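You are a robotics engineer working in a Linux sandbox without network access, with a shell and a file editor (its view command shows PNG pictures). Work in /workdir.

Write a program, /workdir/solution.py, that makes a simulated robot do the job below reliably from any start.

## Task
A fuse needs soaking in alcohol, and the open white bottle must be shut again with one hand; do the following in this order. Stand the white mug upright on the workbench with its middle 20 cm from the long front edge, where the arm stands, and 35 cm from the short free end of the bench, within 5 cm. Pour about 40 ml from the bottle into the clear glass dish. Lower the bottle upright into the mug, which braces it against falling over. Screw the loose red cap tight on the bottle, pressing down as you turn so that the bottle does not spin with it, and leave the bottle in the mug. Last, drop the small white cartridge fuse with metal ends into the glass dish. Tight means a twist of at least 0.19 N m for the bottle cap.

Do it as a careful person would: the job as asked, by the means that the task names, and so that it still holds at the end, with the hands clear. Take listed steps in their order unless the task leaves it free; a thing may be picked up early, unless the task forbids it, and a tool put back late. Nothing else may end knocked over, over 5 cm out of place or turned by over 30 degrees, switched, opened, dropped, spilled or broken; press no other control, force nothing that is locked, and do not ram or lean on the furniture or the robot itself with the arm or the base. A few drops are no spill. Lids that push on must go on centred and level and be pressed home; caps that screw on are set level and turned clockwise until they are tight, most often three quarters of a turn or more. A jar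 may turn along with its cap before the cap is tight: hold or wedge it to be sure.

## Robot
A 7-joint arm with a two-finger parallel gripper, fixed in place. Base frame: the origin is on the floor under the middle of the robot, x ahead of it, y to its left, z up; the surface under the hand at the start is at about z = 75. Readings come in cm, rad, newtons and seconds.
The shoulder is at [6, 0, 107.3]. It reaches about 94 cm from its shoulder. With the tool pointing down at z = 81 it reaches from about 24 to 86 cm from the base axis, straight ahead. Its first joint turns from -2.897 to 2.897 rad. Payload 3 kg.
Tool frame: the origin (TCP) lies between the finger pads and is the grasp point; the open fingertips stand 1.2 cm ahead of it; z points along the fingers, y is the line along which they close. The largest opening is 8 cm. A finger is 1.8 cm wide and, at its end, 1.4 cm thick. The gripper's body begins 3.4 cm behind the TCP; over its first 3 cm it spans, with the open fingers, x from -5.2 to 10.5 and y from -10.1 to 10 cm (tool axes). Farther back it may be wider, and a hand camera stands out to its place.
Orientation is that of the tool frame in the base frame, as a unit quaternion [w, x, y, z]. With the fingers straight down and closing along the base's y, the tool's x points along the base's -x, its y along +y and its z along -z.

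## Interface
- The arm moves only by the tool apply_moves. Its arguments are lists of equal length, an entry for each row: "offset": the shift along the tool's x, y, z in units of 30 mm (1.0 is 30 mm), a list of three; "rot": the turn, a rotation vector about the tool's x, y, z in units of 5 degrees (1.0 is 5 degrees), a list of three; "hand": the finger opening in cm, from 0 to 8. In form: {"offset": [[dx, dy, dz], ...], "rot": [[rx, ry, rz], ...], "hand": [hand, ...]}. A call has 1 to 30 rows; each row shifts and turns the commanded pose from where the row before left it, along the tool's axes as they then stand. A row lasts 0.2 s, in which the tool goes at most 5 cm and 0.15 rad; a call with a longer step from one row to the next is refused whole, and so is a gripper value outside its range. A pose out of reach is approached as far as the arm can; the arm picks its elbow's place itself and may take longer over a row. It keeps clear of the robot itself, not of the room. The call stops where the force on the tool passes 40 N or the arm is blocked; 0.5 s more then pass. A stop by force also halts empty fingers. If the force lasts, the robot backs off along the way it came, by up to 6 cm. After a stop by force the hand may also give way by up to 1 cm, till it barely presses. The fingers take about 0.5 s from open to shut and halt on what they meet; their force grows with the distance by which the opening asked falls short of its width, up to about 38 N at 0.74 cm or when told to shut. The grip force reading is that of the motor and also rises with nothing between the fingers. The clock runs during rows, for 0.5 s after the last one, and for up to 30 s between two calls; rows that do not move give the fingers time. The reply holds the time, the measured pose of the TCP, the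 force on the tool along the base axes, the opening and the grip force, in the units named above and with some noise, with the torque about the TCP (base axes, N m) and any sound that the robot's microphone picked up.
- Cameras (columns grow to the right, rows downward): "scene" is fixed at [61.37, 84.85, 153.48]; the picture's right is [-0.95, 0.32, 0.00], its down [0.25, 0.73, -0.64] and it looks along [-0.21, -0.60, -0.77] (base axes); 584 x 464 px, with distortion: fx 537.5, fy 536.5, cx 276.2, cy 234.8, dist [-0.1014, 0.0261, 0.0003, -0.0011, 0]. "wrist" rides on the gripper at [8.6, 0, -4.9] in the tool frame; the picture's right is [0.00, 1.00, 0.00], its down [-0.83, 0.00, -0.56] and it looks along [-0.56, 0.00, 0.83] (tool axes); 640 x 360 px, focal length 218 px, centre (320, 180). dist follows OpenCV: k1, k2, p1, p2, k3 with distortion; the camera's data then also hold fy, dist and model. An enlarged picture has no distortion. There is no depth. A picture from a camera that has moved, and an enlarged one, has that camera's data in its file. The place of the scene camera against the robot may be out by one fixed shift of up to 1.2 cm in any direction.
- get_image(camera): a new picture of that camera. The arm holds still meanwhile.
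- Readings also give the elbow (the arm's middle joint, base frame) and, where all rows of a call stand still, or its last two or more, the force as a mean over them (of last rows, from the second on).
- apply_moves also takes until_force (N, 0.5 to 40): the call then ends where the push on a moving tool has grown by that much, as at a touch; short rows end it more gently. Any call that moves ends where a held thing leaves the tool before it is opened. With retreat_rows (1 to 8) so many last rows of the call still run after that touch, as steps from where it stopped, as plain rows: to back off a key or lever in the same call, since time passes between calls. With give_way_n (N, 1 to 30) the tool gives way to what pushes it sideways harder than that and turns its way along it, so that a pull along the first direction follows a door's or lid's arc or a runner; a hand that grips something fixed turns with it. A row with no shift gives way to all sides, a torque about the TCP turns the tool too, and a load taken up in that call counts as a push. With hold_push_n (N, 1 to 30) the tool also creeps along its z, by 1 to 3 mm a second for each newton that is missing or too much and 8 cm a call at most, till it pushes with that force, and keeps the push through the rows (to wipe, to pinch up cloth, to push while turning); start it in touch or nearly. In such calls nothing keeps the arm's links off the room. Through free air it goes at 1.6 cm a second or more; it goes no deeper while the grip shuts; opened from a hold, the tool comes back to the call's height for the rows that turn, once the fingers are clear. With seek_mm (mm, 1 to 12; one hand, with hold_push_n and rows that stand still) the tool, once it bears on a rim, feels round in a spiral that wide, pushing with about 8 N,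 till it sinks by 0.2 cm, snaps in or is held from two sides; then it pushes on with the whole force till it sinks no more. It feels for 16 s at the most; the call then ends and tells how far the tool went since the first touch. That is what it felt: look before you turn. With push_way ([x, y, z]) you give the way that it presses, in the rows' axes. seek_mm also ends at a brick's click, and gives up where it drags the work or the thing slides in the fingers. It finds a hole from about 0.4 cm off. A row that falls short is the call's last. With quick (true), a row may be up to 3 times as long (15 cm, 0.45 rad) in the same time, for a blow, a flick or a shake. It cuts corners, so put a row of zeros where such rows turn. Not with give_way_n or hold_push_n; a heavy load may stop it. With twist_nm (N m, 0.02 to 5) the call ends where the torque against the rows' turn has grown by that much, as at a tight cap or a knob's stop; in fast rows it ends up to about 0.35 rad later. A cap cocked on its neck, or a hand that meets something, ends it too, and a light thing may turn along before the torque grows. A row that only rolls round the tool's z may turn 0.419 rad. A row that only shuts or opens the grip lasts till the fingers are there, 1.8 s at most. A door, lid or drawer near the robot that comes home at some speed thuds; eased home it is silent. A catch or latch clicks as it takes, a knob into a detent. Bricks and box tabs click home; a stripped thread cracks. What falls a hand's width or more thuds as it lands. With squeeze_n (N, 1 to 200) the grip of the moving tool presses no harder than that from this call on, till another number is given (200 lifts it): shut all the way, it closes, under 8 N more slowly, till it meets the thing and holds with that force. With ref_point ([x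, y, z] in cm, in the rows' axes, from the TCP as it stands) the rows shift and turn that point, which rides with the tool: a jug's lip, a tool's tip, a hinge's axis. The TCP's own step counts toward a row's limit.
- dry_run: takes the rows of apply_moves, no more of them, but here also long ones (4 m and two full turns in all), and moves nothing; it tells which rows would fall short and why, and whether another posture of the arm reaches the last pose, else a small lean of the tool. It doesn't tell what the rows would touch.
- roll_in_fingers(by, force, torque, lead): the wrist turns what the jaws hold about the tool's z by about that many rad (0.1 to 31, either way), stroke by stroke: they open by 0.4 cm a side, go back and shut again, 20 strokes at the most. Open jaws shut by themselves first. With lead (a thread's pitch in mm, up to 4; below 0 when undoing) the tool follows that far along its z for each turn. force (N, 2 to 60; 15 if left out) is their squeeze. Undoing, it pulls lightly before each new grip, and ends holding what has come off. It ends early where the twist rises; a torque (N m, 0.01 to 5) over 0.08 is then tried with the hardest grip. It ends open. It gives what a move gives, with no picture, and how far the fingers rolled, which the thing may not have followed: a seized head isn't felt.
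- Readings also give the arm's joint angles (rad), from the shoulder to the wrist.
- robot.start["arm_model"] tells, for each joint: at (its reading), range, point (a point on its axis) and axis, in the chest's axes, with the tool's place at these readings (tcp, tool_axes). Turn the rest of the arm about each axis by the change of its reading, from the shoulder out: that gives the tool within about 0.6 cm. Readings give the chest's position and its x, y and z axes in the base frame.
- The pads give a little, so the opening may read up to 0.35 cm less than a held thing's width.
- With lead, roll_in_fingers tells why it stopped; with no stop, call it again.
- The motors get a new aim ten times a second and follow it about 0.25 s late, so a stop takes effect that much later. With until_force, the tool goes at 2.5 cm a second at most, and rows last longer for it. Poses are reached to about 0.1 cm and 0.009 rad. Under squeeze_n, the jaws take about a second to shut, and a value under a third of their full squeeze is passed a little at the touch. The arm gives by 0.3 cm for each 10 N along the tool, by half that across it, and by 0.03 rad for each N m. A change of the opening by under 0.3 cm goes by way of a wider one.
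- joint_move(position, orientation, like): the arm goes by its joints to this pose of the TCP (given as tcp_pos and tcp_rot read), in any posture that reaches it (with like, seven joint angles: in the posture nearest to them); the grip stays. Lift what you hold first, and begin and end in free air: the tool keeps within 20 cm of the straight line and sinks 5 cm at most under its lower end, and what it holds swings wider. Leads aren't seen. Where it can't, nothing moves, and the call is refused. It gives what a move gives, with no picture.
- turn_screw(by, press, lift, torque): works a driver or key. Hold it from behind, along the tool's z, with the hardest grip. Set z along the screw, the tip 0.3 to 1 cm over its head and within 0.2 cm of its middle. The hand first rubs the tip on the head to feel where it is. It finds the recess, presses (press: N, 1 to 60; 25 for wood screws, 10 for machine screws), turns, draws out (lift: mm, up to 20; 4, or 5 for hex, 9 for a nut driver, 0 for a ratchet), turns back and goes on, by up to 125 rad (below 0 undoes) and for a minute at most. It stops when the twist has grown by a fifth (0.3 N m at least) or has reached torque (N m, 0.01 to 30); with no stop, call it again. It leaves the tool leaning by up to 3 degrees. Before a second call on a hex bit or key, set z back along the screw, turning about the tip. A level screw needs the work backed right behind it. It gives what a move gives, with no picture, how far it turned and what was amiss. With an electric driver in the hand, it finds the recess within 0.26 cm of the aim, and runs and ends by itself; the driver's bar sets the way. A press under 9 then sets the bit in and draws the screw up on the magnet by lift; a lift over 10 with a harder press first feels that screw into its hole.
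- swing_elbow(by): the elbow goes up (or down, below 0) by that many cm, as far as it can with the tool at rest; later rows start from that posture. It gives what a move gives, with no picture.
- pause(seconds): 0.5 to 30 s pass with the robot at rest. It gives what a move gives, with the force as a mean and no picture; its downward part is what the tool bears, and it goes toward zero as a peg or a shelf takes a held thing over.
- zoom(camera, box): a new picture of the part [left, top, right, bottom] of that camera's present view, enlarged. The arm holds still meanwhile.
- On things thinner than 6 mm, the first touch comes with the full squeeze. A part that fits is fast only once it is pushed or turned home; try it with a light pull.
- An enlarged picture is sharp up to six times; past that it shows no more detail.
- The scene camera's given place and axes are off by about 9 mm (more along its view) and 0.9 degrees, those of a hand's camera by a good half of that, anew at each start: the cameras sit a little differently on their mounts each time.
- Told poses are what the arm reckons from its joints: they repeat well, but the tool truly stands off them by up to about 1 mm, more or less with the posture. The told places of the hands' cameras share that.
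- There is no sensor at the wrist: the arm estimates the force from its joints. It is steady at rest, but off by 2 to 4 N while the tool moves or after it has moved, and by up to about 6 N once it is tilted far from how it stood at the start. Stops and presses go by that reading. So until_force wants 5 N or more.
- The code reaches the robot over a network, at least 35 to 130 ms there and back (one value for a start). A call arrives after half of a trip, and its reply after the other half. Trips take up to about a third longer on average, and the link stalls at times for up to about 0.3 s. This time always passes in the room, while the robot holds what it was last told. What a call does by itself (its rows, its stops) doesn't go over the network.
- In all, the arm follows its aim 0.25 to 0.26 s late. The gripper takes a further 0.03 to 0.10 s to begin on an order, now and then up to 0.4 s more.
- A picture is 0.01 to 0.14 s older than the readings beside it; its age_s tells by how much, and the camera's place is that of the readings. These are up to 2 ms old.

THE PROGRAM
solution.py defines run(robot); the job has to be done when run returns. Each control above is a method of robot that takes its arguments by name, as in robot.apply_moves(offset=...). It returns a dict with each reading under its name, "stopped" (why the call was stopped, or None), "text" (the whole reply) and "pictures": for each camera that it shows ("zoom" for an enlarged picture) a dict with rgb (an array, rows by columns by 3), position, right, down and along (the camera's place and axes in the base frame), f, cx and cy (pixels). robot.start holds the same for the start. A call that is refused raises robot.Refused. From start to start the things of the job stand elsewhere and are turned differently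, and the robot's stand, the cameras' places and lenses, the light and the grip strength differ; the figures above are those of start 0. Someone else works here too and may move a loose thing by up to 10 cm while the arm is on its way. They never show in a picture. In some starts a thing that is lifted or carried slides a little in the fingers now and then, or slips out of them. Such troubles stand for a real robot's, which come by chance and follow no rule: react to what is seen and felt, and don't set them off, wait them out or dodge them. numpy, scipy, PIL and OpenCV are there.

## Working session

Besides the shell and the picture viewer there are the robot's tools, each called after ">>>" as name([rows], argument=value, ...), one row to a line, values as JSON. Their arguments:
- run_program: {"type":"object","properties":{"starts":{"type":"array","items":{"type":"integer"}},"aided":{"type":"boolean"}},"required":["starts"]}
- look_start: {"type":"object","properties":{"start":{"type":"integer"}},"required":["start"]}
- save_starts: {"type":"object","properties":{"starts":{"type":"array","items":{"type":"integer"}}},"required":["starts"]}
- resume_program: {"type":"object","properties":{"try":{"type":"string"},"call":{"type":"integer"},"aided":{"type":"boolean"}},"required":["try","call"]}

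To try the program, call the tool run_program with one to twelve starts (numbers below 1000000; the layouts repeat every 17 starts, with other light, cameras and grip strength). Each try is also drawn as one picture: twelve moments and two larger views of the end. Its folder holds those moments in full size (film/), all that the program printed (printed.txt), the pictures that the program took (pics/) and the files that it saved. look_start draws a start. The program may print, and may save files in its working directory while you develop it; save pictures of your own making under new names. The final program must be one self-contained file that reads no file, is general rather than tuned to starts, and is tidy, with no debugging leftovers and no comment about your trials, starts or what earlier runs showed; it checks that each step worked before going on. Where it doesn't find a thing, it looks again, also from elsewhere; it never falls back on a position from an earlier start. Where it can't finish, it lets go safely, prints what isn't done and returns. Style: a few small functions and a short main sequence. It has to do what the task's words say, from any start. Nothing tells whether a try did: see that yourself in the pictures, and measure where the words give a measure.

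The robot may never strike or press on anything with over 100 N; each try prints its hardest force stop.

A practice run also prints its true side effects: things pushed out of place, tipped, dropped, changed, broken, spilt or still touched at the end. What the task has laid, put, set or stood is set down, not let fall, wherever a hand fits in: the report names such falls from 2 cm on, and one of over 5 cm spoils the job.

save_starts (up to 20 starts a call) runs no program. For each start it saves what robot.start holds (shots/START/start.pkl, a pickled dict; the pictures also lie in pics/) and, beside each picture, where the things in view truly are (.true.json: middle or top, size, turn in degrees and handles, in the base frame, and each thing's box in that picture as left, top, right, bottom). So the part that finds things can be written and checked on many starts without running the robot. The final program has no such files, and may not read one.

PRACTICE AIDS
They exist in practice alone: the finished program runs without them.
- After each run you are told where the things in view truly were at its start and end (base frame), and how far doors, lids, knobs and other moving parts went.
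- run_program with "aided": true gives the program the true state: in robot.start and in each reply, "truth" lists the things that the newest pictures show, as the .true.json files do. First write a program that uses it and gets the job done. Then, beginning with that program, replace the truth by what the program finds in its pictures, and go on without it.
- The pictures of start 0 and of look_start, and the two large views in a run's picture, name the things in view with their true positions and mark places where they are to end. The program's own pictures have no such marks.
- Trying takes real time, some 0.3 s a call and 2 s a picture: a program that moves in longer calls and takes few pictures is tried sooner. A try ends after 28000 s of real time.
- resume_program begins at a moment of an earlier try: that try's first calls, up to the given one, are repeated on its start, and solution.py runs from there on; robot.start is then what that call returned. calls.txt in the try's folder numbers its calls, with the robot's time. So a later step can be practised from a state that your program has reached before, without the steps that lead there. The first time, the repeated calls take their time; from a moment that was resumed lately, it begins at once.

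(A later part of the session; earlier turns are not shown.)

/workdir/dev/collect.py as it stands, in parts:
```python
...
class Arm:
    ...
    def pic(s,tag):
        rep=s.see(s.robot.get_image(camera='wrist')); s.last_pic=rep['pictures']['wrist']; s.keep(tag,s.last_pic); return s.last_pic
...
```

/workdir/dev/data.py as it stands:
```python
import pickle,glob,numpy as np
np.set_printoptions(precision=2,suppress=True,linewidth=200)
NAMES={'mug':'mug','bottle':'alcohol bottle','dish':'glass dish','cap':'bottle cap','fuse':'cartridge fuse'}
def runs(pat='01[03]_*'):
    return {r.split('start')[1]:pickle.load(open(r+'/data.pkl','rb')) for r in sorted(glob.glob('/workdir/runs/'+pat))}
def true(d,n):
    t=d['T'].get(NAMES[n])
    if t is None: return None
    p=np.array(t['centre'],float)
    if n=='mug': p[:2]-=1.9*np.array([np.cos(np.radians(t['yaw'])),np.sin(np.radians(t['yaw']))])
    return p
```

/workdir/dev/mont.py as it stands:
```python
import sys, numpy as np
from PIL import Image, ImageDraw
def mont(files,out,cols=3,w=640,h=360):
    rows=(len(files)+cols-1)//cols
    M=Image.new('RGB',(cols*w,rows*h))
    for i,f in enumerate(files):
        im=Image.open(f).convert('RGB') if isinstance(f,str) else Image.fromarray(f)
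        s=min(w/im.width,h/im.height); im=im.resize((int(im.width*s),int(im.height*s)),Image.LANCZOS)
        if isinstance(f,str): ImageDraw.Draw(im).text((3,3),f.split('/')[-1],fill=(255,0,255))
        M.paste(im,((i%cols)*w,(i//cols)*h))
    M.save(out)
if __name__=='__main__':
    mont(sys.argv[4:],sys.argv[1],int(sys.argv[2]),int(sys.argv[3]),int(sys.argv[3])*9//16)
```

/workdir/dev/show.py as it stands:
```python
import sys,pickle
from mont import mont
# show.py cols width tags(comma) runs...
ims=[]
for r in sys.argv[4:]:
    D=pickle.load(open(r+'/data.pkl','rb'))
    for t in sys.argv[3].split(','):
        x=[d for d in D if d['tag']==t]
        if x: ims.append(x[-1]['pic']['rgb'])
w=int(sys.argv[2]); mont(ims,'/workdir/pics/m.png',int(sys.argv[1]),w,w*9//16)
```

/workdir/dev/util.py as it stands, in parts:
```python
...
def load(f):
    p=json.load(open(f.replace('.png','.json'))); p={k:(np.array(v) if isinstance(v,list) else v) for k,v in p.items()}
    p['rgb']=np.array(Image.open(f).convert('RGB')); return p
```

```bash
cd /workdir/dev; cat > vis.py <<'E'
import numpy as np, cv2
from scipy.spatial.transform import Rotation as Rot
TABLE=75.
def unit(a): return np.stack([np.cos(a),np.sin(a),0*np.asarray(a)],-1)
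def at(p,h): return np.array([p[0],p[1],TABLE+h])
class View:
    def __init__(s,pic,m):
        A=np.array([pic['right'],pic['down'],pic['along']]).T
        s.eye=pic['position']+A@m[:3]; s.axes=A@Rot.from_rotvec(m[3:6]/50).as_matrix()
        s.f=pic['f']; s.mid=np.array([pic['cx'],pic['cy']])-.5; s.rgb=pic['rgb'].astype(np.float32)
    def pixel(s,P):
        d=(P-s.eye)@s.axes
        return s.mid+s.f*d[...,:2]/np.maximum(d[...,2:],1e-3)
    def sample(s,P):
        uv=s.pixel(P).astype(np.float32); h,w=s.rgb.shape[:2]
        seen=(uv>1).all(-1)&(uv<[w-2,h-2]).all(-1)
        return cv2.remap(s.rgb,np.clip(uv,-9,9999),None,cv2.INTER_LINEAR,borderMode=cv2.BORDER_REPLICATE),seen.astype(np.float32)
def grid(c,half,step):
    k=np.arange(-int(half/step),int(half/step)+1)*step
    return np.stack([*np.meshgrid(c[0]+k,c[1]+k),np.full((len(k),len(k)),TABLE)],-1)
def band(r0,r1,step):
    k=np.arange(-int(r1/step+2),int(r1/step+2)+1); x,y=np.meshgrid(k,k); rho=np.hypot(x,y)
    w=np.clip(np.minimum(rho-r0/step,r1/step-rho)+1,0,1)
    return (w/w.sum()).astype(np.float32),np.arctan2(y,x).astype(np.float32)
def mean_in(x,seen,r0,r1,step):
    w=band(r0,r1,step)[0]
    return cv2.filter2D(x*seen,-1,w)/np.maximum(cv2.filter2D(seen,-1,w),.3)
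def roundness(img,seen,r0,r1,step,eps=.035):
    g=cv2.GaussianBlur(np.log(img+25),None,.7); gy,gx=np.gradient(g,axis=(0,1))
    xx,yy,xy=(gx*gx).mean(-1),(gy*gy).mean(-1),(gx*gy).mean(-1); n=seen/(xx+yy+eps**2)
    w,a=band(r0,r1,step)
    return (cv2.filter2D((xx-yy)*n,-1,w*np.cos(2*a))+cv2.filter2D(2*xy*n,-1,w*np.sin(2*a)))/np.maximum(cv2.filter2D(seen,-1,w),.7)
def greyness(img): return np.clip((np.log((img[...,2]+10)/(img[...,0]+10))+.25)/.15,0,1)
def redness(img): return np.clip((np.log((img[...,0]+10)/(img[...,1]+10))-.4)/.3,0,1)
E
cat > t1.py <<'E'
from data import *; from vis import *; from mont import mont
M=pickle.load(open('mounts.pkl','rb')); R=runs()
# mean radial profile of radial edge strength around truth, per thing and height
H={'mug':9.5,'bottle':11.8,'dish':3.2,'cap':1.5}
ims=[]
for n,tag,half in (('mug','hoverz_mug',5),('bottle','hoverz_bottle',2),('dish','level0z',5),('cap','hoverz_cap',2.5)):
  for s in ('1','13','3','6','8','12'):
    d=[d for d in R[s] if d['tag']==tag][-1 if n!='bottle' else 0]; v=View(d['pic'],M[s]); c=true(d,n); step=half/150
    img,seen=v.sample(grid(c,half,step)+[0,0,H[n]]); im=(img*seen[...,None]).astype(np.uint8).copy()
    for r in {'mug':(3.4,3.9),'bottle':(1.,1.3),'dish':(3.85,4.1),'cap':(1.65,)}[n]:
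        for a in np.arange(0,6.28,.15): cv2.circle(im,(int(round(150+r/step*np.cos(a))),int(round(150+r/step*np.sin(a)))),1,(0,255,0),-1)
    ims.append(im)
mont(ims,'../pics/m.png',6,301,301)
E
python3 t1.py
```

```text
(no output)
```

View /workdir/pics/m.png

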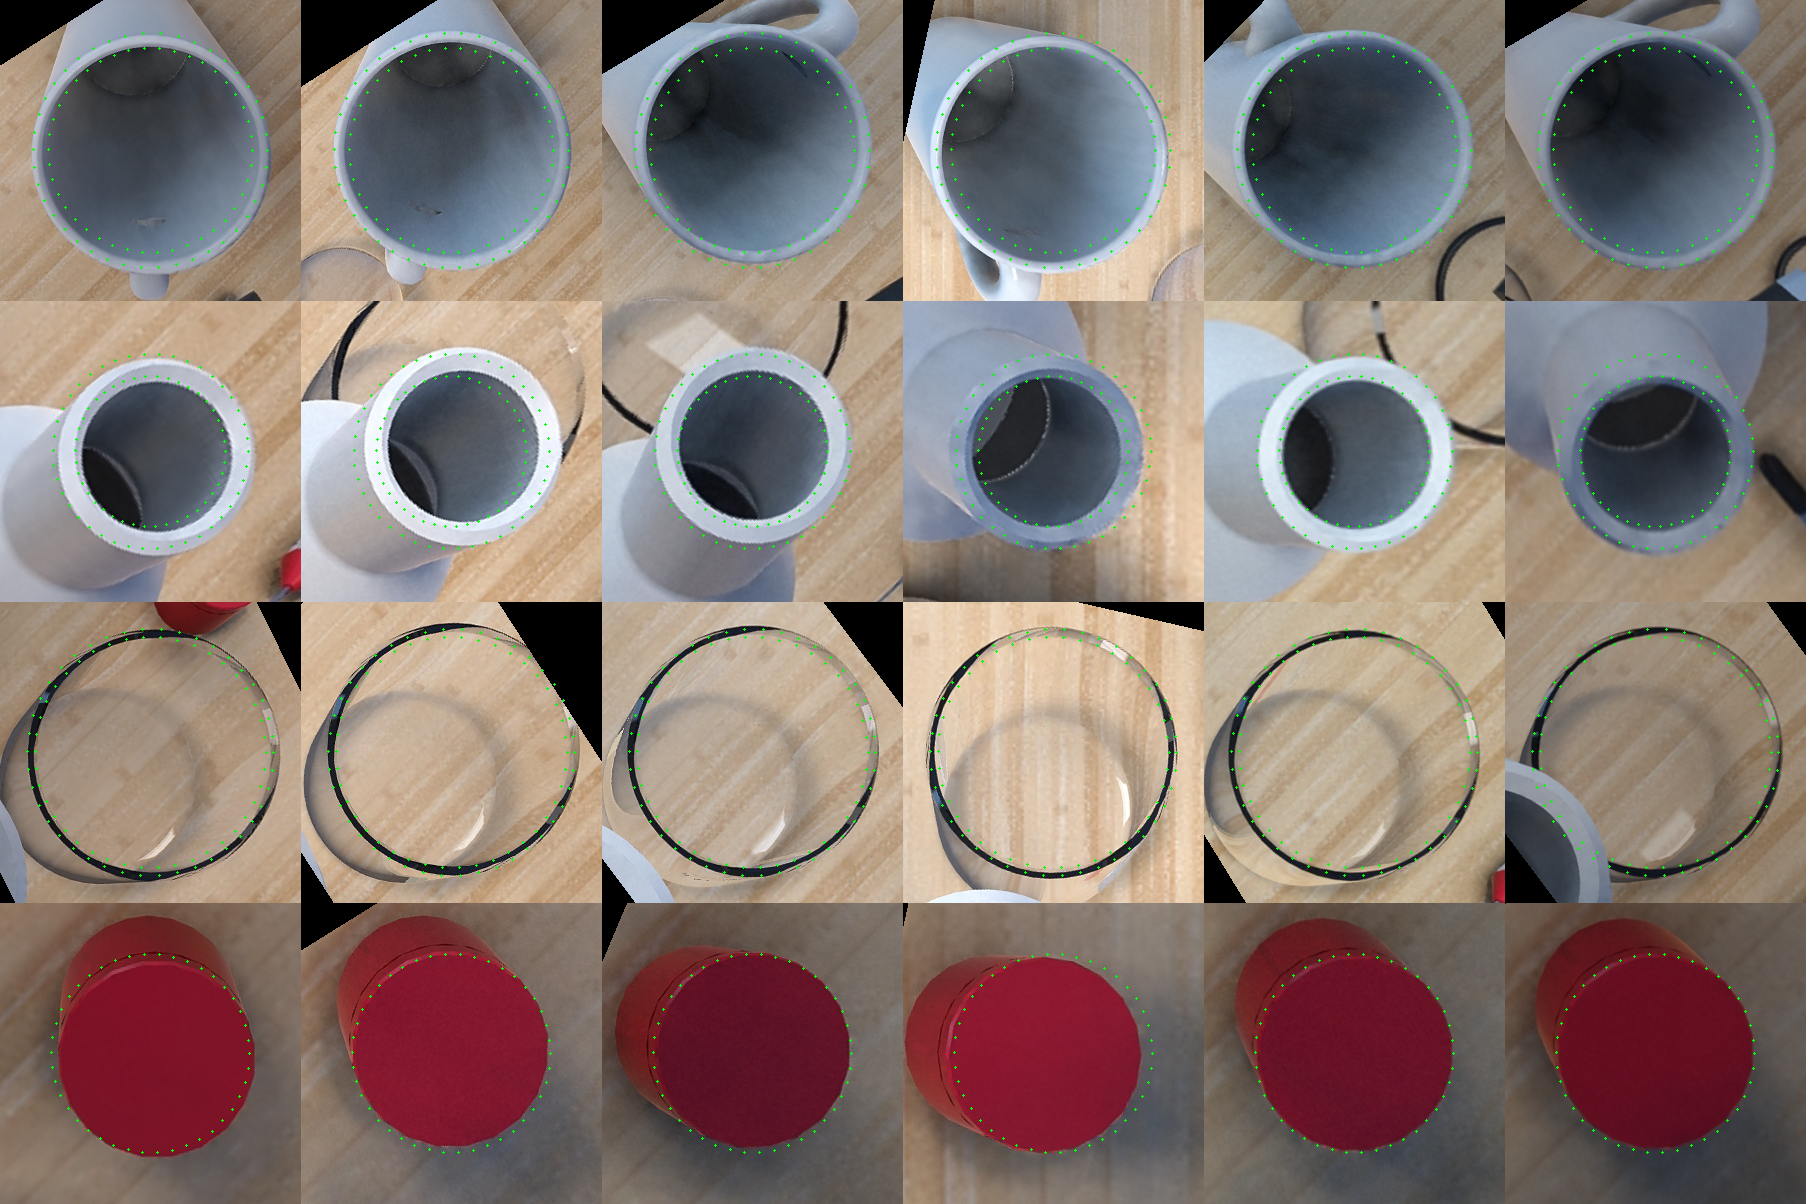

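```bash
cd /workdir/dev; cat > det.py <<'E'
from vis import *
def mug_map(v,G,step):
    img,seen=v.sample(G+[0,0,9.4])
    return (roundness(img,seen,3.4,3.55,step)+roundness(img,seen,3.8,3.95,step))/2*mean_in(greyness(img),seen,0,3.7,step),mean_in(seen,np.ones_like(seen),3.4,3.9,step)
def bottle_map(v,G,step):
    img,seen=v.sample(G+[0,0,11.8]); g=np.log(img.mean(-1)+25)
    dark=np.clip((mean_in(g,seen,1.15,1.15,step)-mean_in(g,seen,0,.8,step))/.15,0,1)
    return roundness(img,seen,1,1,step)*dark*mean_in(greyness(img)*(img.mean(-1)>60),seen,1.15,1.15,step),mean_in(seen,np.ones_like(seen),1,1.3,step)
def dish_map(v,G,step):
    img,seen=v.sample(G+[0,0,3.2])
    return roundness(img,seen,3.95,4.2,step)*mean_in((img[...,0]>img[...,2]).astype(np.float32),seen,0,3.5,step),mean_in(seen,np.ones_like(seen),3.4,3.9,step)
def cap_map(v,G,step):
    img,seen=v.sample(G+[0,0,.9]); red=redness(img)
    return mean_in(red,seen,0,1.5,step)-2*mean_in(red,seen,2.6,3.2,step),mean_in(seen,np.ones_like(seen),0,1.6,step)
MAPS={'mug':mug_map,'bottle':bottle_map,'dish':dish_map,'cap':cap_map}
E
cat > t2.py <<'E'
from data import *; from det import *; import sys,collections
M=pickle.load(open('mounts.pkl','rb')); R=runs()
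TAGS={'mug':['sweep','hover_mug','near0.3_mug','near0.7_mug','near1.0_mug','held_mug','placed_mug','side_placed','held_neck2','placed_bottle','cap_over','capped'],
'bottle':['sweep','hover_bottle','near0.3_bottle','near0.7_bottle','near1.0_bottle','side_placed','placed_bottle','cap_over'],
'dish':['sweep','level0','level77','level85','tilt55','tilt77','fuse_over','fuse_in'],'cap':['sweep','hover_cap','near0.3_cap','near0.7_cap','near1.0_cap']}
HH={'mug':9.5,'bottle':11.8,'dish':3.2,'cap':1}
for n in sys.argv[1:]:
  for tag in TAGS[n]:
    out=[]
    for s,D in R.items():
      for d in D:
        if d['tag']!=tag: continue
        c=true(d,n)
        if c is None or abs(c[2]-75-{'mug':4.7,'bottle':6.2,'dish':1.6,'cap':.7}[n])>.6: continue
        v=View(d['pic'],M[s]); lift=c[2]-80.9 if n=='bottle' else 0
        dist=np.linalg.norm(v.eye-at(c,HH[n])); step=np.clip(dist/v.f*.8,.06,.17)
        G=grid(c,30 if tag=='sweep' else 14,step); S,vis=MAPS[n](v,G+[0,0,lift],step)
        dd=np.hypot(*(G-c)[...,:2].transpose(2,0,1))
        if vis[dd<.3].min()<.6: continue
        i=np.argmax(np.where(dd<1,S,-9)); far=np.where(dd>1.5,S,-9)
        out.append((S.flat[i],far.max(),dd.flat[i],int(s)))
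    if out:
        o=np.array(out); w=np.argmin(o[:,0]-o[:,1]); print('%-7s%-15s n%2d true min %.2f med %.2f | false max %.2f med %.2f | err max %.2f med %.2f | worst'%(n,tag,len(o),o[:,0].min(),np.median(o[:,0]),o[:,1].max(),np.median(o[:,1]),o[:,2].max(),np.median(o[:,2])),o[w])
E
time python3 t2.py mug bottle dish cap
```

```text
mug    sweep           n22 true min 0.65 med 0.74 | false max 0.45 med 0.33 | err max 0.38 med 0.21 | worst [0.65 0.45 0.17 6.  ]
mug    hover_mug       n15 true min 0.23 med 0.50 | false max 0.48 med 0.14 | err max 0.99 med 0.25 | worst [0.23 0.48 0.99 8.  ]
mug    near0.3_mug     n11 true min 0.31 med 0.41 | false max 0.18 med 0.14 | err max 0.30 med 0.15 | worst [0.31 0.14 0.15 5.  ]
mug    near0.7_mug     n10 true min 0.36 med 0.38 | false max 0.21 med 0.12 | err max 0.46 med 0.27 | worst [0.38 0.21 0.24 7.  ]
mug    near1.0_mug     n 7 true min 0.32 med 0.37 | false max 0.23 med 0.14 | err max 0.25 med 0.13 | worst [0.33 0.17 0.19 1.  ]
mug    placed_mug      n12 true min 0.44 med 0.50 | false max 0.22 med 0.13 | err max 0.40 med 0.23 | worst [0.45 0.21 0.2  6.  ]
mug    held_neck2      n14 true min 0.22 med 0.26 | false max 0.23 med 0.18 | err max 0.39 med 0.28 | worst [0.24 0.23 0.1  4.  ]
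mug    placed_bottle   n16 true min 0.52 med 0.61 | false max 0.26 med 0.20 | err max 0.45 med 0.26 | worst [0.52 0.17 0.36 1.  ]
mug    cap_over        n11 true min 0.55 med 0.60 | false max 0.22 med 0.19 | err max 0.34 med 0.18 | worst [0.6  0.21 0.18 5.  ]
mug    capped          n11 true min 0.31 med 0.35 | false max 0.18 med 0.16 | err max 0.47 med 0.22 | worst [0.33 0.16 0.47 3.  ]
bottle sweep           n24 true min 0.89 med 0.93 | false max 0.75 med 0.49 | err max 0.17 med 0.08 | worst [0.92 0.75 0.   5.  ]
bottle hover_bottle    n40 true min 0.92 med 0.96 | false max 0.46 med 0.31 | err max 0.19 med 0.08 | worst [0.96 0.46 0.06 8.  ]
bottle near0.3_bottle  n23 true min 0.92 med 0.96 | false max 0.42 med 0.36 | err max 0.19 med 0.08 | worst [0.94 0.42 0.12 3.  ]
bottle near0.7_bottle  n23 true min 0.93 med 0.95 | false max 0.73 med 0.37 | err max 0.19 med 0.08 | worst [0.93 0.72 0.06 3.  ]
bottle near1.0_bottle  n22 true min 0.75 med 0.88 | false max 0.43 med 0.32 | err max 0.13 med 0.08 | worst [0.8  0.39 0.06 8.  ]
bottle side_placed     n12 true min 0.94 med 0.96 | false max 0.47 med 0.43 | err max 0.22 med 0.10 | worst [0.95 0.46 0.08 4.  ]
bottle placed_bottle   n15 true min 0.90 med 0.95 | false max 0.43 med 0.32 | err max 0.13 med 0.08 | worst [ 0.95  0.43  0.08 13.  ]
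bottle cap_over        n12 true min 0.93 med 0.94 | false max 0.34 med 0.25 | err max 0.12 med 0.06 | worst [0.94 0.34 0.08 6.  ]
dish   sweep           n25 true min 0.50 med 0.63 | false max 0.52 med 0.39 | err max 0.38 med 0.24 | worst [ 0.5   0.46  0.38 12.  ]
dish   level0          n24 true min 0.22 med 0.58 | false max 0.26 med 0.18 | err max 0.24 med 0.14 | worst [0.22 0.13 0.22 4.  ]
dish   level77         n10 true min 0.57 med 0.68 | false max 0.23 med 0.18 | err max 0.21 med 0.12 | worst [0.59 0.17 0.1  7.  ]
dish   level85         n12 true min 0.43 med 0.66 | false max 0.27 med 0.23 | err max 0.16 med 0.10 | worst [0.43 0.1  0.11 4.  ]
dish   tilt55          n12 true min 0.18 med 0.80 | false max 0.19 med 0.16 | err max 0.18 med 0.13 | worst [0.18 0.18 0.06 7.  ]
dish   tilt77          n 8 true min 0.21 med 0.51 | false max 0.20 med 0.17 | err max 0.25 med 0.15 | worst [0.21 0.19 0.08 7.  ]
dish   fuse_over       n12 true min 0.20 med 0.42 | false max 0.23 med 0.18 | err max 0.18 med 0.08 | worst [0.2  0.18 0.06 7.  ]
dish   fuse_in         n12 true min 0.18 med 0.46 | false max 0.22 med 0.17 | err max 0.13 med 0.10 | worst [0.18 0.17 0.08 7.  ]
cap    sweep           n25 true min 0.97 med 1.00 | false max 0.35 med 0.28 | err max 0.34 med 0.17 | worst [ 0.99  0.35  0.   12.  ]
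cap    hover_cap       n12 true min 1.00 med 1.00 | false max 0.40 med 0.32 | err max 0.18 med 0.06 | worst [1.   0.4  0.06 1.  ]
cap    near0.3_cap     n10 true min 1.00 med 1.00 | false max 0.42 med 0.37 | err max 0.18 med 0.06 | worst [1.   0.42 0.08 1.  ]
cap    near0.7_cap     n10 true min 1.00 med 1.00 | false max 0.51 med 0.43 | err max 0.13 med 0.08 | worst [1.   0.51 0.08 1.  ]
cap    near1.0_cap     n10 true min 0.74 med 0.96 | false max 0.67 med 0.60 | err max 0.60 med 0.16 | worst [ 0.74  0.66  0.6  13.  ]
real	1m17.720s
user	1m15.607s
sys	0m3.188s
```

```bash
cd /workdir; python3 dev/show.py 3 640 level0,tilt55,fuse_over runs/013_start7 runs/013_start4 runs/010_start12
```

```text
(no output)
```

View /workdir/pics/m.png

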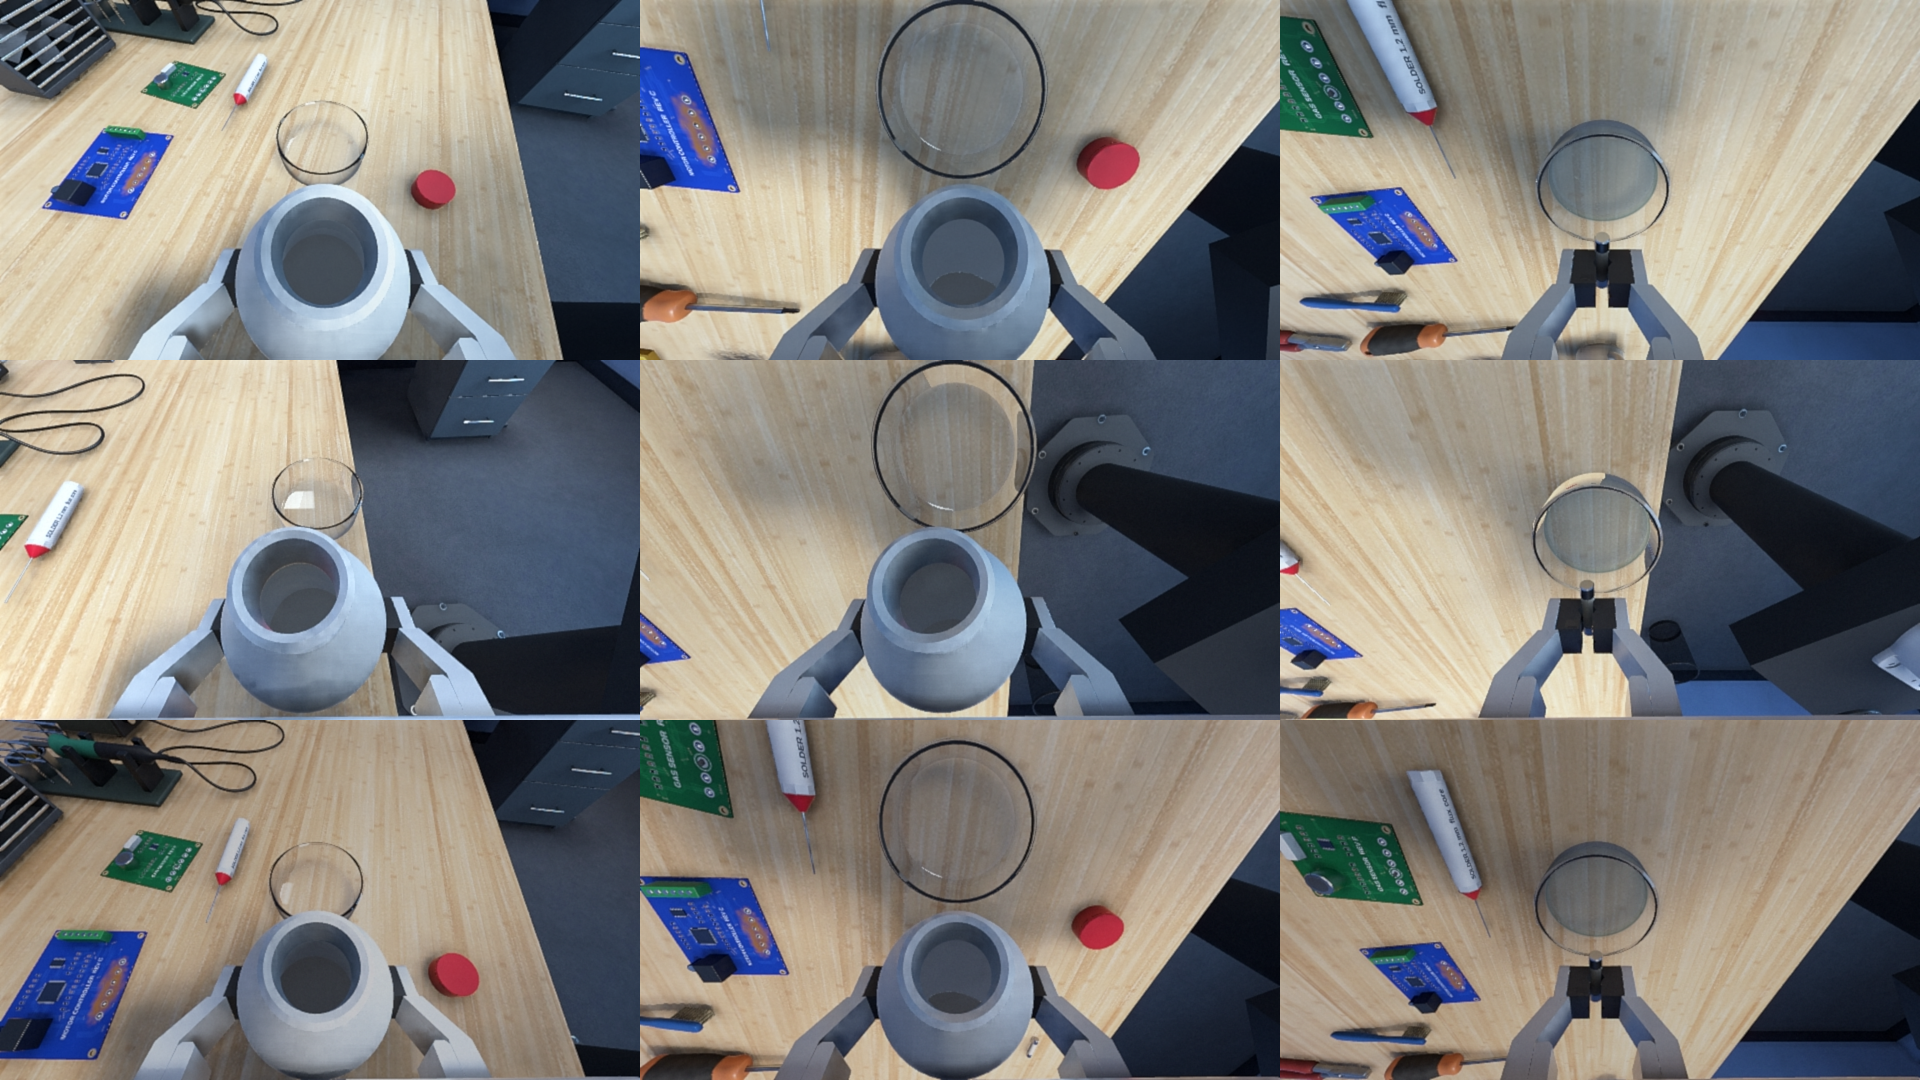

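```bash
cd /workdir/dev; cat > det.py <<'E'
from vis import *
def mug_map(v,G,step):
    img,seen=v.sample(G+[0,0,9.4]); g=np.log(img.mean(-1)+25)
    dark=np.clip((mean_in(g,seen,3.65,3.7,step)-mean_in(g,seen,2,3.1,step))/.1,0,1)
    return roundness(img,seen,3.45,3.9,step,.02)*mean_in(greyness(img),seen,2.5,3.7,step)*dark,mean_in(seen,np.ones_like(seen),3.4,3.9,step)
def bottle_map(v,G,step):
    img,seen=v.sample(G+[0,0,11.8]); g=np.log(img.mean(-1)+25)
    dark=np.clip((mean_in(g,seen,1.15,1.15,step)-mean_in(g,seen,0,.8,step))/.15,0,1)
    return roundness(img,seen,1,1,step)*dark*mean_in(greyness(img)*(img.mean(-1)>60),seen,1.15,1.15,step),mean_in(seen,np.ones_like(seen),1,1.3,step)
def dish_map(v,G,step):
    img,seen=v.sample(G+[0,0,3.2]); g=np.log(img.mean(-1)+25)
    line=np.clip(cv2.morphologyEx(g,cv2.MORPH_BLACKHAT,np.ones((5,5)))/.2,0,1)
    return roundness(img,seen,3.95,4.2,step)*np.clip(2*(mean_in(line,seen,4.07,4.07,step)-mean_in(line,seen,0,3.4,step)),0,1),mean_in(seen,np.ones_like(seen),3.4,3.9,step)
def cap_map(v,G,step):
    img,seen=v.sample(G+[0,0,.9]); red=redness(img)
    return mean_in(red,seen,0,1.5,step)-2*mean_in(red,seen,2.6,3.2,step),mean_in(seen,np.ones_like(seen),0,1.6,step)
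MAPS={'mug':mug_map,'bottle':bottle_map,'dish':dish_map,'cap':cap_map}
E
sed -i 's/step=np.clip(dist\/v.f\*.8,.06,.17)/step={"mug":.15,"dish":.12,"bottle":.1,"cap":.1}[n]/' t2.py; time python3 t2.py mug bottle dish
```

```text
mug    sweep           n22 true min 0.79 med 0.85 | false max 0.50 med 0.37 | err max 0.34 med 0.21 | worst [0.79 0.49 0.21 6.  ]
mug    hover_mug       n15 true min 0.42 med 0.84 | false max 0.85 med 0.34 | err max 0.95 med 0.21 | worst [0.42 0.85 0.95 8.  ]
mug    near0.3_mug     n11 true min 0.48 med 0.68 | false max 0.35 med 0.27 | err max 0.30 med 0.15 | worst [0.48 0.22 0.15 5.  ]
mug    near0.7_mug     n10 true min 0.58 med 0.61 | false max 0.27 med 0.22 | err max 0.34 med 0.21 | worst [0.58 0.27 0.21 7.  ]
mug    near1.0_mug     n 7 true min 0.48 med 0.58 | false max 0.33 med 0.22 | err max 0.47 med 0.21 | worst [0.54 0.33 0.47 1.  ]
mug    placed_mug      n12 true min 0.78 med 0.83 | false max 0.45 med 0.32 | err max 0.21 med 0.15 | worst [0.85 0.45 0.15 4.  ]
mug    held_neck2      n14 true min 0.32 med 0.36 | false max 0.42 med 0.23 | err max 0.34 med 0.15 | worst [0.39 0.32 0.21 8.  ]
mug    placed_bottle   n16 true min 0.78 med 0.82 | false max 0.41 med 0.30 | err max 0.30 med 0.15 | worst [0.84 0.41 0.21 1.  ]
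mug    cap_over        n11 true min 0.79 med 0.83 | false max 0.40 med 0.28 | err max 0.21 med 0.15 | worst [0.84 0.4  0.15 7.  ]
mug    capped          n11 true min 0.48 med 0.54 | false max 0.31 med 0.29 | err max 0.30 med 0.15 | worst [ 0.48  0.26  0.15 14.  ]
bottle sweep           n24 true min 0.86 med 0.93 | false max 0.64 med 0.44 | err max 0.20 med 0.10 | worst [0.91 0.64 0.   5.  ]
bottle hover_bottle    n40 true min 0.92 med 0.96 | false max 0.51 med 0.34 | err max 0.22 med 0.10 | worst [0.97 0.51 0.   8.  ]
bottle near0.3_bottle  n23 true min 0.93 med 0.96 | false max 0.50 med 0.40 | err max 0.14 med 0.10 | worst [0.95 0.5  0.   7.  ]
bottle near0.7_bottle  n23 true min 0.92 med 0.95 | false max 0.79 med 0.41 | err max 0.22 med 0.10 | worst [0.95 0.79 0.1  7.  ]
bottle near1.0_bottle  n22 true min 0.77 med 0.89 | false max 0.49 med 0.37 | err max 0.20 med 0.10 | worst [0.77 0.43 0.2  5.  ]
bottle side_placed     n12 true min 0.93 med 0.96 | false max 0.53 med 0.48 | err max 0.22 med 0.10 | worst [0.95 0.53 0.1  5.  ]
bottle placed_bottle   n15 true min 0.92 med 0.96 | false max 0.47 med 0.37 | err max 0.14 med 0.10 | worst [ 0.95  0.47  0.1  13.  ]
bottle cap_over        n12 true min 0.93 med 0.95 | false max 0.34 med 0.29 | err max 0.14 med 0.10 | worst [0.93 0.33 0.14 6.  ]
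dish   sweep           n25 true min 0.45 med 0.63 | false max 0.45 med 0.29 | err max 0.34 med 0.17 | worst [ 0.45  0.33  0.   12.  ]
dish   level0          n24 true min 0.29 med 0.58 | false max 0.19 med 0.11 | err max 0.24 med 0.12 | worst [0.29 0.09 0.12 4.  ]
dish   level77         n10 true min 0.60 med 0.66 | false max 0.20 med 0.11 | err max 0.24 med 0.12 | worst [0.65 0.2  0.17 3.  ]
dish   level85         n12 true min 0.55 med 0.63 | false max 0.16 med 0.11 | err max 0.27 med 0.12 | worst [ 0.55  0.14  0.17 12.  ]
dish   tilt55          n12 true min 0.71 med 0.81 | false max 0.15 med 0.08 | err max 0.24 med 0.12 | worst [0.71 0.15 0.12 4.  ]
dish   tilt77          n 8 true min 0.49 med 0.57 | false max 0.15 med 0.05 | err max 0.27 med 0.17 | worst [ 0.49  0.15  0.24 14.  ]
dish   fuse_over       n12 true min 0.53 med 0.60 | false max 0.10 med 0.07 | err max 0.24 med 0.12 | worst [0.53 0.1  0.12 8.  ]
dish   fuse_in         n12 true min 0.56 med 0.62 | false max 0.10 med 0.06 | err max 0.17 med 0.12 | worst [ 0.57  0.09  0.   13.  ]
real	0m40.746s
user	0m40.403s
sys	0m0.696s
```

```bash
cd /workdir/dev; cat > t1.py <<'E'
from data import *; from vis import *; from mont import mont
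M=pickle.load(open('mounts.pkl','rb')); R=runs()
ims=[]
for tag,k in (('sweep',1),('sweepz_fuse',0),('hover_fuse',-1),('near0.7_fuse',-1),('near1.0_fuse',-1),('fuse_inz',0)):
  for s in R:
    d=[d for d in R[s] if d['tag']==tag]
    if not d: ims.append(np.zeros((9,9,3),np.uint8)); continue
    d=d[k]; v=View(d['pic'],M[s]); c=true(d,'fuse'); step=.04
    img,seen=v.sample(grid(c,3,step)+[0,0,c[2]-75]); ims.append((img*seen[...,None]).astype(np.uint8))
mont(ims,'../pics/m.png',12,152,152)
E
python3 t1.py
```

```text
(no output)
```

View /workdir/pics/m.png

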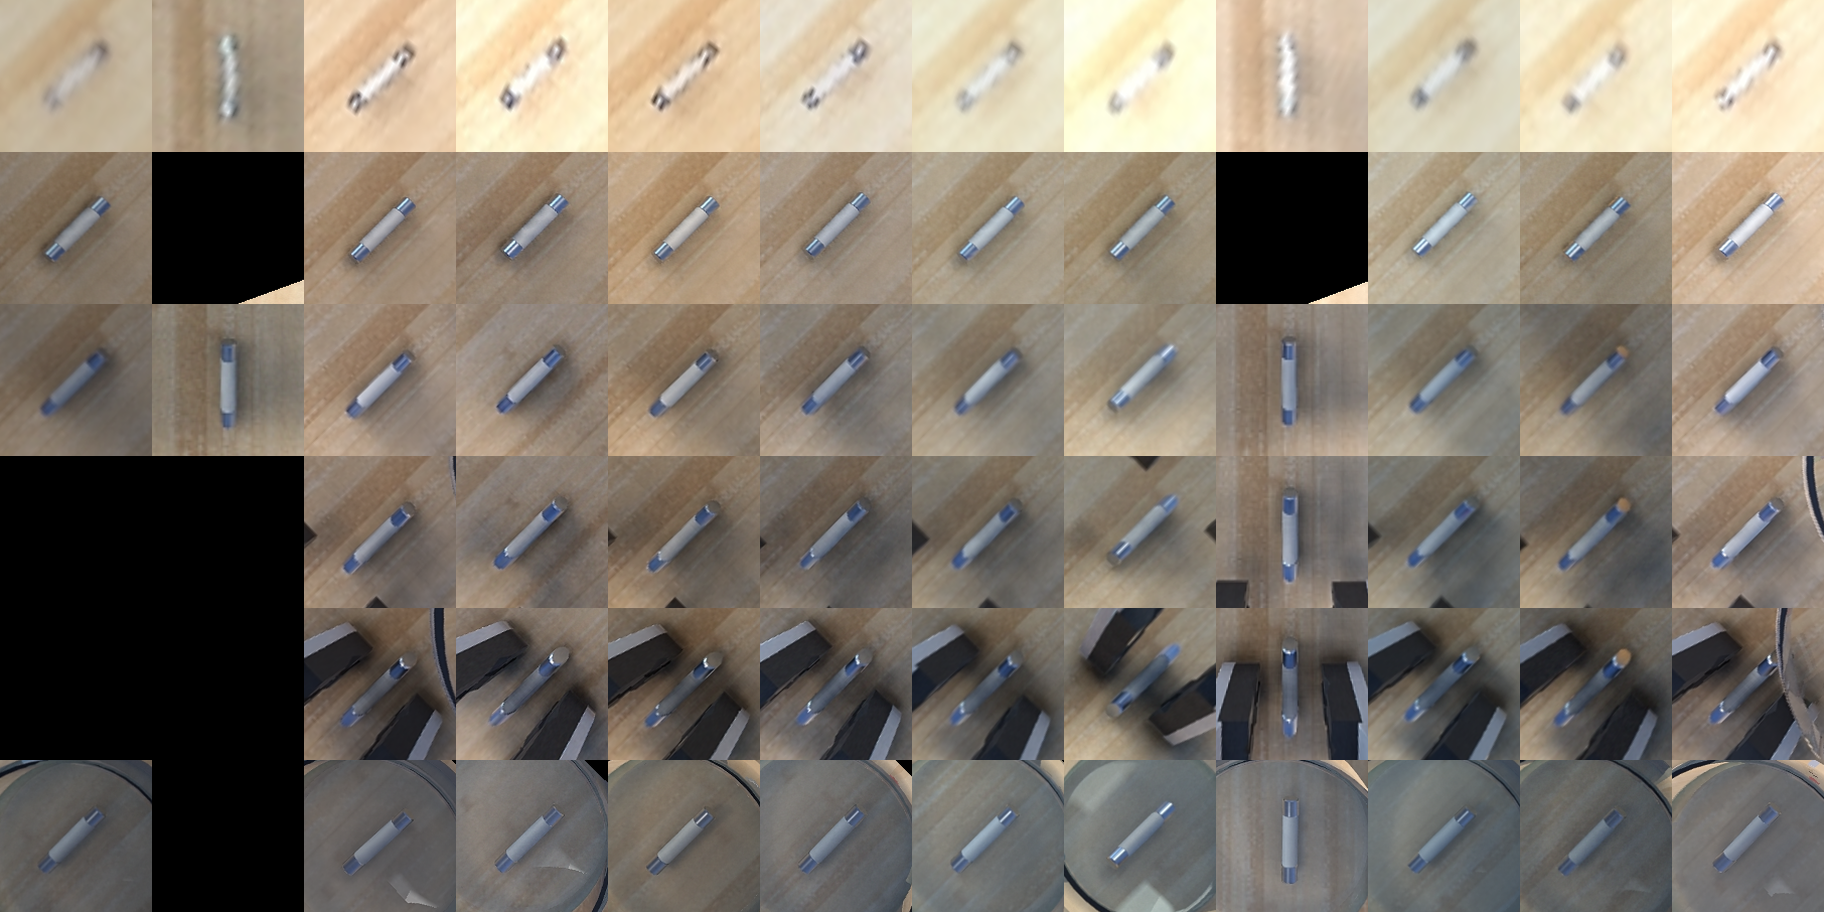

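```bash
cd /workdir/dev; cat >> det.py <<'E'
def fuse_map(v,G,step):
    img,seen=v.sample(G+[0,0,.35]); b=np.log((img[...,2]+10)/(img[...,0]+10)); b=cv2.GaussianBlur(b,None,.12/step)
    n=len(b); best=np.full(b.shape,-9,np.float32); ang=np.zeros(b.shape)
    for a in np.arange(0,np.pi,np.pi/24):
        def S(x,y): 
            d=(x*unit(a)+y*unit(a+np.pi/2))/step
            return cv2.warpAffine(b,np.float32([[1,0,-d[0]],[0,1,-d[1]]]),(n,n),borderMode=cv2.BORDER_REPLICATE)
        c=[S(x,0)-np.maximum(S(x,-.75),S(x,.75)) for x in (-1.2,-.4,.4,1.2)]+[S(1.25*k,0)-S(2.2*k,0) for k in (-1,1)]
        s=(np.min(c,0)+np.mean(c,0))/2
        s=np.minimum(s,3*np.min(c,0))
        ang[s>best]=a; best=np.maximum(best,s)
    v.ang=ang
    return best*seen,seen
MAPS['fuse']=fuse_map
E
python3 - <<'E'
s=open('t2.py').read()
s=s.replace("TAGS={","TAGS={'fuse':['sweep','sweepz_fuse','hover_fuse','hoverz_fuse','near0.3_fuse','near0.7_fuse','near1.0_fuse','fuse_in','fuse_inz'],").replace("HH={","HH={'fuse':.3,").replace("{'mug':4.7","{'fuse':.3,'mug':4.7").replace('{"mug":.15','{"fuse":.1,"mug":.15').replace("if n=='bottle'  else","").replace("lift=c[2]-80.9 if n=='bottle' else 0","lift=c[2]-80.9 if n=='bottle' else c[2]-75.3 if n=='fuse' else 0").replace("30 if tag","(20 if n=='fuse' else 30) if tag")
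open('t2.py','w').write(s)
E
time python3 t2.py fuse
```

```text
fuse   sweep           n24 true min 0.08 med 0.19 | false max 0.14 med 0.09 | err max 0.28 med 0.14 | worst [0.08 0.09 0.28 6.  ]
fuse   sweepz_fuse     n10 true min 0.33 med 0.36 | false max 0.29 med 0.08 | err max 0.20 med 0.14 | worst [0.36 0.29 0.14 9.  ]
fuse   hover_fuse      n13 true min 0.31 med 0.36 | false max 0.18 med 0.10 | err max 0.32 med 0.20 | worst [0.34 0.17 0.1  9.  ]
fuse   hoverz_fuse     n13 true min 0.35 med 0.41 | false max 0.09 med 0.09 | err max 0.32 med 0.22 | worst [0.38 0.09 0.1  9.  ]
fuse   near0.3_fuse    n11 true min 0.29 med 0.36 | false max 0.27 med 0.11 | err max 0.32 med 0.22 | worst [0.29 0.17 0.2  5.  ]
fuse   near0.7_fuse    n10 true min 0.30 med 0.35 | false max 0.33 med 0.19 | err max 0.41 med 0.22 | worst [0.34 0.33 0.22 9.  ]
fuse   near1.0_fuse    n10 true min 0.28 med 0.38 | false max 0.40 med 0.19 | err max 0.50 med 0.32 | worst [0.36 0.39 0.36 9.  ]
fuse   fuse_in         n12 true min 0.03 med 0.19 | false max 0.77 med 0.34 | err max 0.45 med 0.30 | worst [0.16 0.77 0.2  5.  ]
fuse   fuse_inz        n11 true min 0.21 med 0.24 | false max 0.38 med 0.27 | err max 0.41 med 0.22 | worst [ 0.23  0.38  0.22 13.  ]
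real	0m29.999s
user	0m34.347s
sys	0m3.529s
```

```bash
cd /workdir/dev; cat > capl.py <<'E'
import re,ast,glob,numpy as np,sys
for r in sorted(glob.glob('../runs/'+sys.argv[1])):
    L=open(r+'/printed.txt').read().split('\n'); tz=[];z=[];by=[];my=[]
    for i,l in enumerate(L):
        if l.startswith('TURN'):
            if not tz: pre=[L[i-2],L[i-1]]
            m=L[i+1]; v=[ast.literal_eval(x) for x in re.findall(r'\[[-\d., ]+\]',m)[:3]]; T=ast.literal_eval(m[m.rindex("{'"):])
            tz.append(v[2][2]); z.append(v[0][2]); by.append(T['alcohol b'][3])
    print(r[-8:],'touch',re.findall(r'\[[-\d., ]+\]',pre[0])[0][-7:],'z',z[0],z[10],z[-1],'tq',' '.join('%d'%round(100*t) for t in tz))
E
python3 capl.py '013*'; sed -n '/^TURN 14/,/^UNLOAD/p' ../runs/013_start3/printed.txt | cut -c1-120 | head -4
```

```text
3_start1 touch  87.41] z 87.37 87.13 87.0 tq -3 4 -5 5 -4 -9 1 -2 -4 -1 7 10 6 0 8 10 6 12 19 20
_start13 touch  88.08] z 88.03 87.76 87.59 tq 24 18 23 1 22 9 5 8 10 4 -1 -1 22 8 15 23 19 30 28 29
_start14 touch  88.05] z 88.01 87.79 87.61 tq 23 7 18 25 19 11 -3 21 17 -4 36 26 11 11 14 20 11 39 37 21
3_start3 touch  88.07] z 88.0 87.66 87.52 tq 1 0 2 18 9 6 7 1 0 3 4 -6 5 0 1 10 6 8 20 20
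3_start4 touch  88.45] z 88.38 88.22 88.1 tq -4 4 -2 1 12 5 9 0 6 2 -6 0 -9 -3 -4 -11 15 22 17 21
3_start5 touch  88.46] z 88.44 88.23 88.1 tq 6 10 22 3 13 2 16 3 0 21 20 7 14 14 19 21 27 16 28 34
3_start6 touch  87.99] z 87.78 87.51 86.89 tq 11 1 6 -10 12 1 3 1 5 1 -9 2 6 17 -1 -3 -2 35 26 22
3_start7 touch  88.13] z 88.06 87.72 87.52 tq 11 8 5 15 5 3 7 20 5 8 12 10 1 -2 14 16 11 26 30 18
3_start8 touch  88.08] z 88.01 87.75 87.52 tq -10 4 -9 18 -5 9 0 2 4 1 -4 10 -16 2 2 1 30 19 16 14
3_start9 touch  88.08] z 87.94 87.65 87.5 tq -19 -2 4 -4 4 -1 0 -11 -7 -6 -13 4 -7 -1 2 -3 2 16 12 14
TURN 14
  211.1 [28.84, 60.77, 87.6] [-1.2, -1.0, 29.1] [0.09, -0.18, 0.01] 3.27 25.0 [1.344, 0.543, -0.143, 1.845, 0.098, 0.738
TURN 15
  212.7 [28.85, 60.8, 87.57] [0.3, -2.0, 29.5] [-0.18, -0.05, 0.1] 3.27 25.1 [1.386, 0.55, -0.188, 1.838, 0.133, 0.749, 
```

```bash
cd /workdir/dev; cat > capl.py <<'E'
import re,ast,glob,numpy as np,sys
for r in sorted(glob.glob('../runs/'+sys.argv[1])):
    L=open(r+'/printed.txt').read().split('\n'); q=[]
    for i,l in enumerate(L):
        if l.startswith('TURN'):
            m=L[i+1]; v=[ast.literal_eval(x) for x in re.findall(r'\[[-\d., ]+\]',m)[:4]]; q.append(v[3][6]); g=m.split(']')[3].split('[')[0]
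    import pickle
    D=pickle.load(open(r+'/data.pkl','rb')); T={d['tag']:d['T'] for d in D}
    y=lambda t,n:T[t][n]['yaw']
    dc=(y('cap_on','bottle cap')-y('capped','bottle cap'))%360; db=(y('cap_on','alcohol bottle')-y('capped','alcohol bottle')+90)%360-90; dm=(y('cap_on','mug')-y('capped','mug')+90)%360-90
    print(r[-8:],'q7 turn %.0f'%np.degrees(q[-1]-q[0]+np.radians(15)),'cap',dc,'bottle',db,'mug',dm,'rel',dc-db,'gap/force',g,'rel yaw at end',(y('capped','bottle cap')-y('capped','alcohol bottle'))%360)
E
python3 capl.py '013*'
```

```text
3_start1 q7 turn 277 cap 302.0 bottle 43.0 mug 0.0 rel 259.0 gap/force  3.23 33.7  rel yaw at end 293.0
_start13 q7 turn 281 cap 300.0 bottle 39.0 mug 1.0 rel 261.0 gap/force  3.28 32.2  rel yaw at end 186.0
_start14 q7 turn 277 cap 298.0 bottle 34.0 mug 2.0 rel 264.0 gap/force  3.26 30.5  rel yaw at end 209.0
3_start3 q7 turn 276 cap 299.0 bottle 38.0 mug 1.0 rel 261.0 gap/force  3.27 24.2  rel yaw at end 222.0
3_start4 q7 turn 278 cap 300.0 bottle 38.0 mug 1.0 rel 262.0 gap/force  3.19 36.3  rel yaw at end 260.0
3_start5 q7 turn 277 cap 300.0 bottle 39.0 mug 1.0 rel 261.0 gap/force  3.2 31.1  rel yaw at end 153.0
3_start6 q7 turn 274 cap 298.0 bottle 35.0 mug 2.0 rel 263.0 gap/force  3.3 25.3  rel yaw at end 88.0
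3_start7 q7 turn 276 cap 297.0 bottle 38.0 mug 2.0 rel 259.0 gap/force  3.29 25.8  rel yaw at end 349.0
3_start8 q7 turn 277 cap 299.0 bottle 37.0 mug 1.0 rel 262.0 gap/force  3.29 35.7  rel yaw at end 346.0
3_start9 q7 turn 277 cap 300.0 bottle 38.0 mug 1.0 rel 262.0 gap/force  3.3 22.6  rel yaw at end 51.0
```

```bash
cd /workdir/dev
cat > t1.py <<'E'
from data import *; from vis import *; from mont import mont
M=pickle.load(open('mounts.pkl','rb')); R=runs()
ims=[]
for tag in ('level0z','level77z','level81z','level85z'):
  for s in ('1','13','3','6','7','8'):
    d=[d for d in R[s] if d['tag']==tag][-1]; v=View(d['pic'],M[s]); c=true(d,'dish'); step=5.5/150
    G=grid(c,5.5,step); a=np.arctan2(*(c-v.eye)[1::-1]); G=(G-at(c,0))@Rot.from_euler('z',a+np.pi/2).as_matrix().T+at(c,0)
    img,seen=v.sample(G+[0,0,1]); im=(img*seen[...,None]).astype(np.uint8).copy()
    if tag=='level0z': print(s,v.eye-at(c,0))
    for a in np.arange(0,6.28,.3): cv2.circle(im,(int(round(150+3.9/step*np.cos(a))),int(round(150+3.9/step*np.sin(a)))),1,(0,255,0),-1)
    ims.append(im)
mont(ims,'../pics/m.png',6,301,301)
E
python3 t1.py
```

```text
1 [-11.47   5.95  18.5 ]
13 [-9.65  6.47 16.66]
3 [-10.16   7.22  17.52]
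6 [-3.04 12.76 18.88]
7 [-10.92   6.67  18.4 ]
8 [-10.8    6.48  19.04]
```

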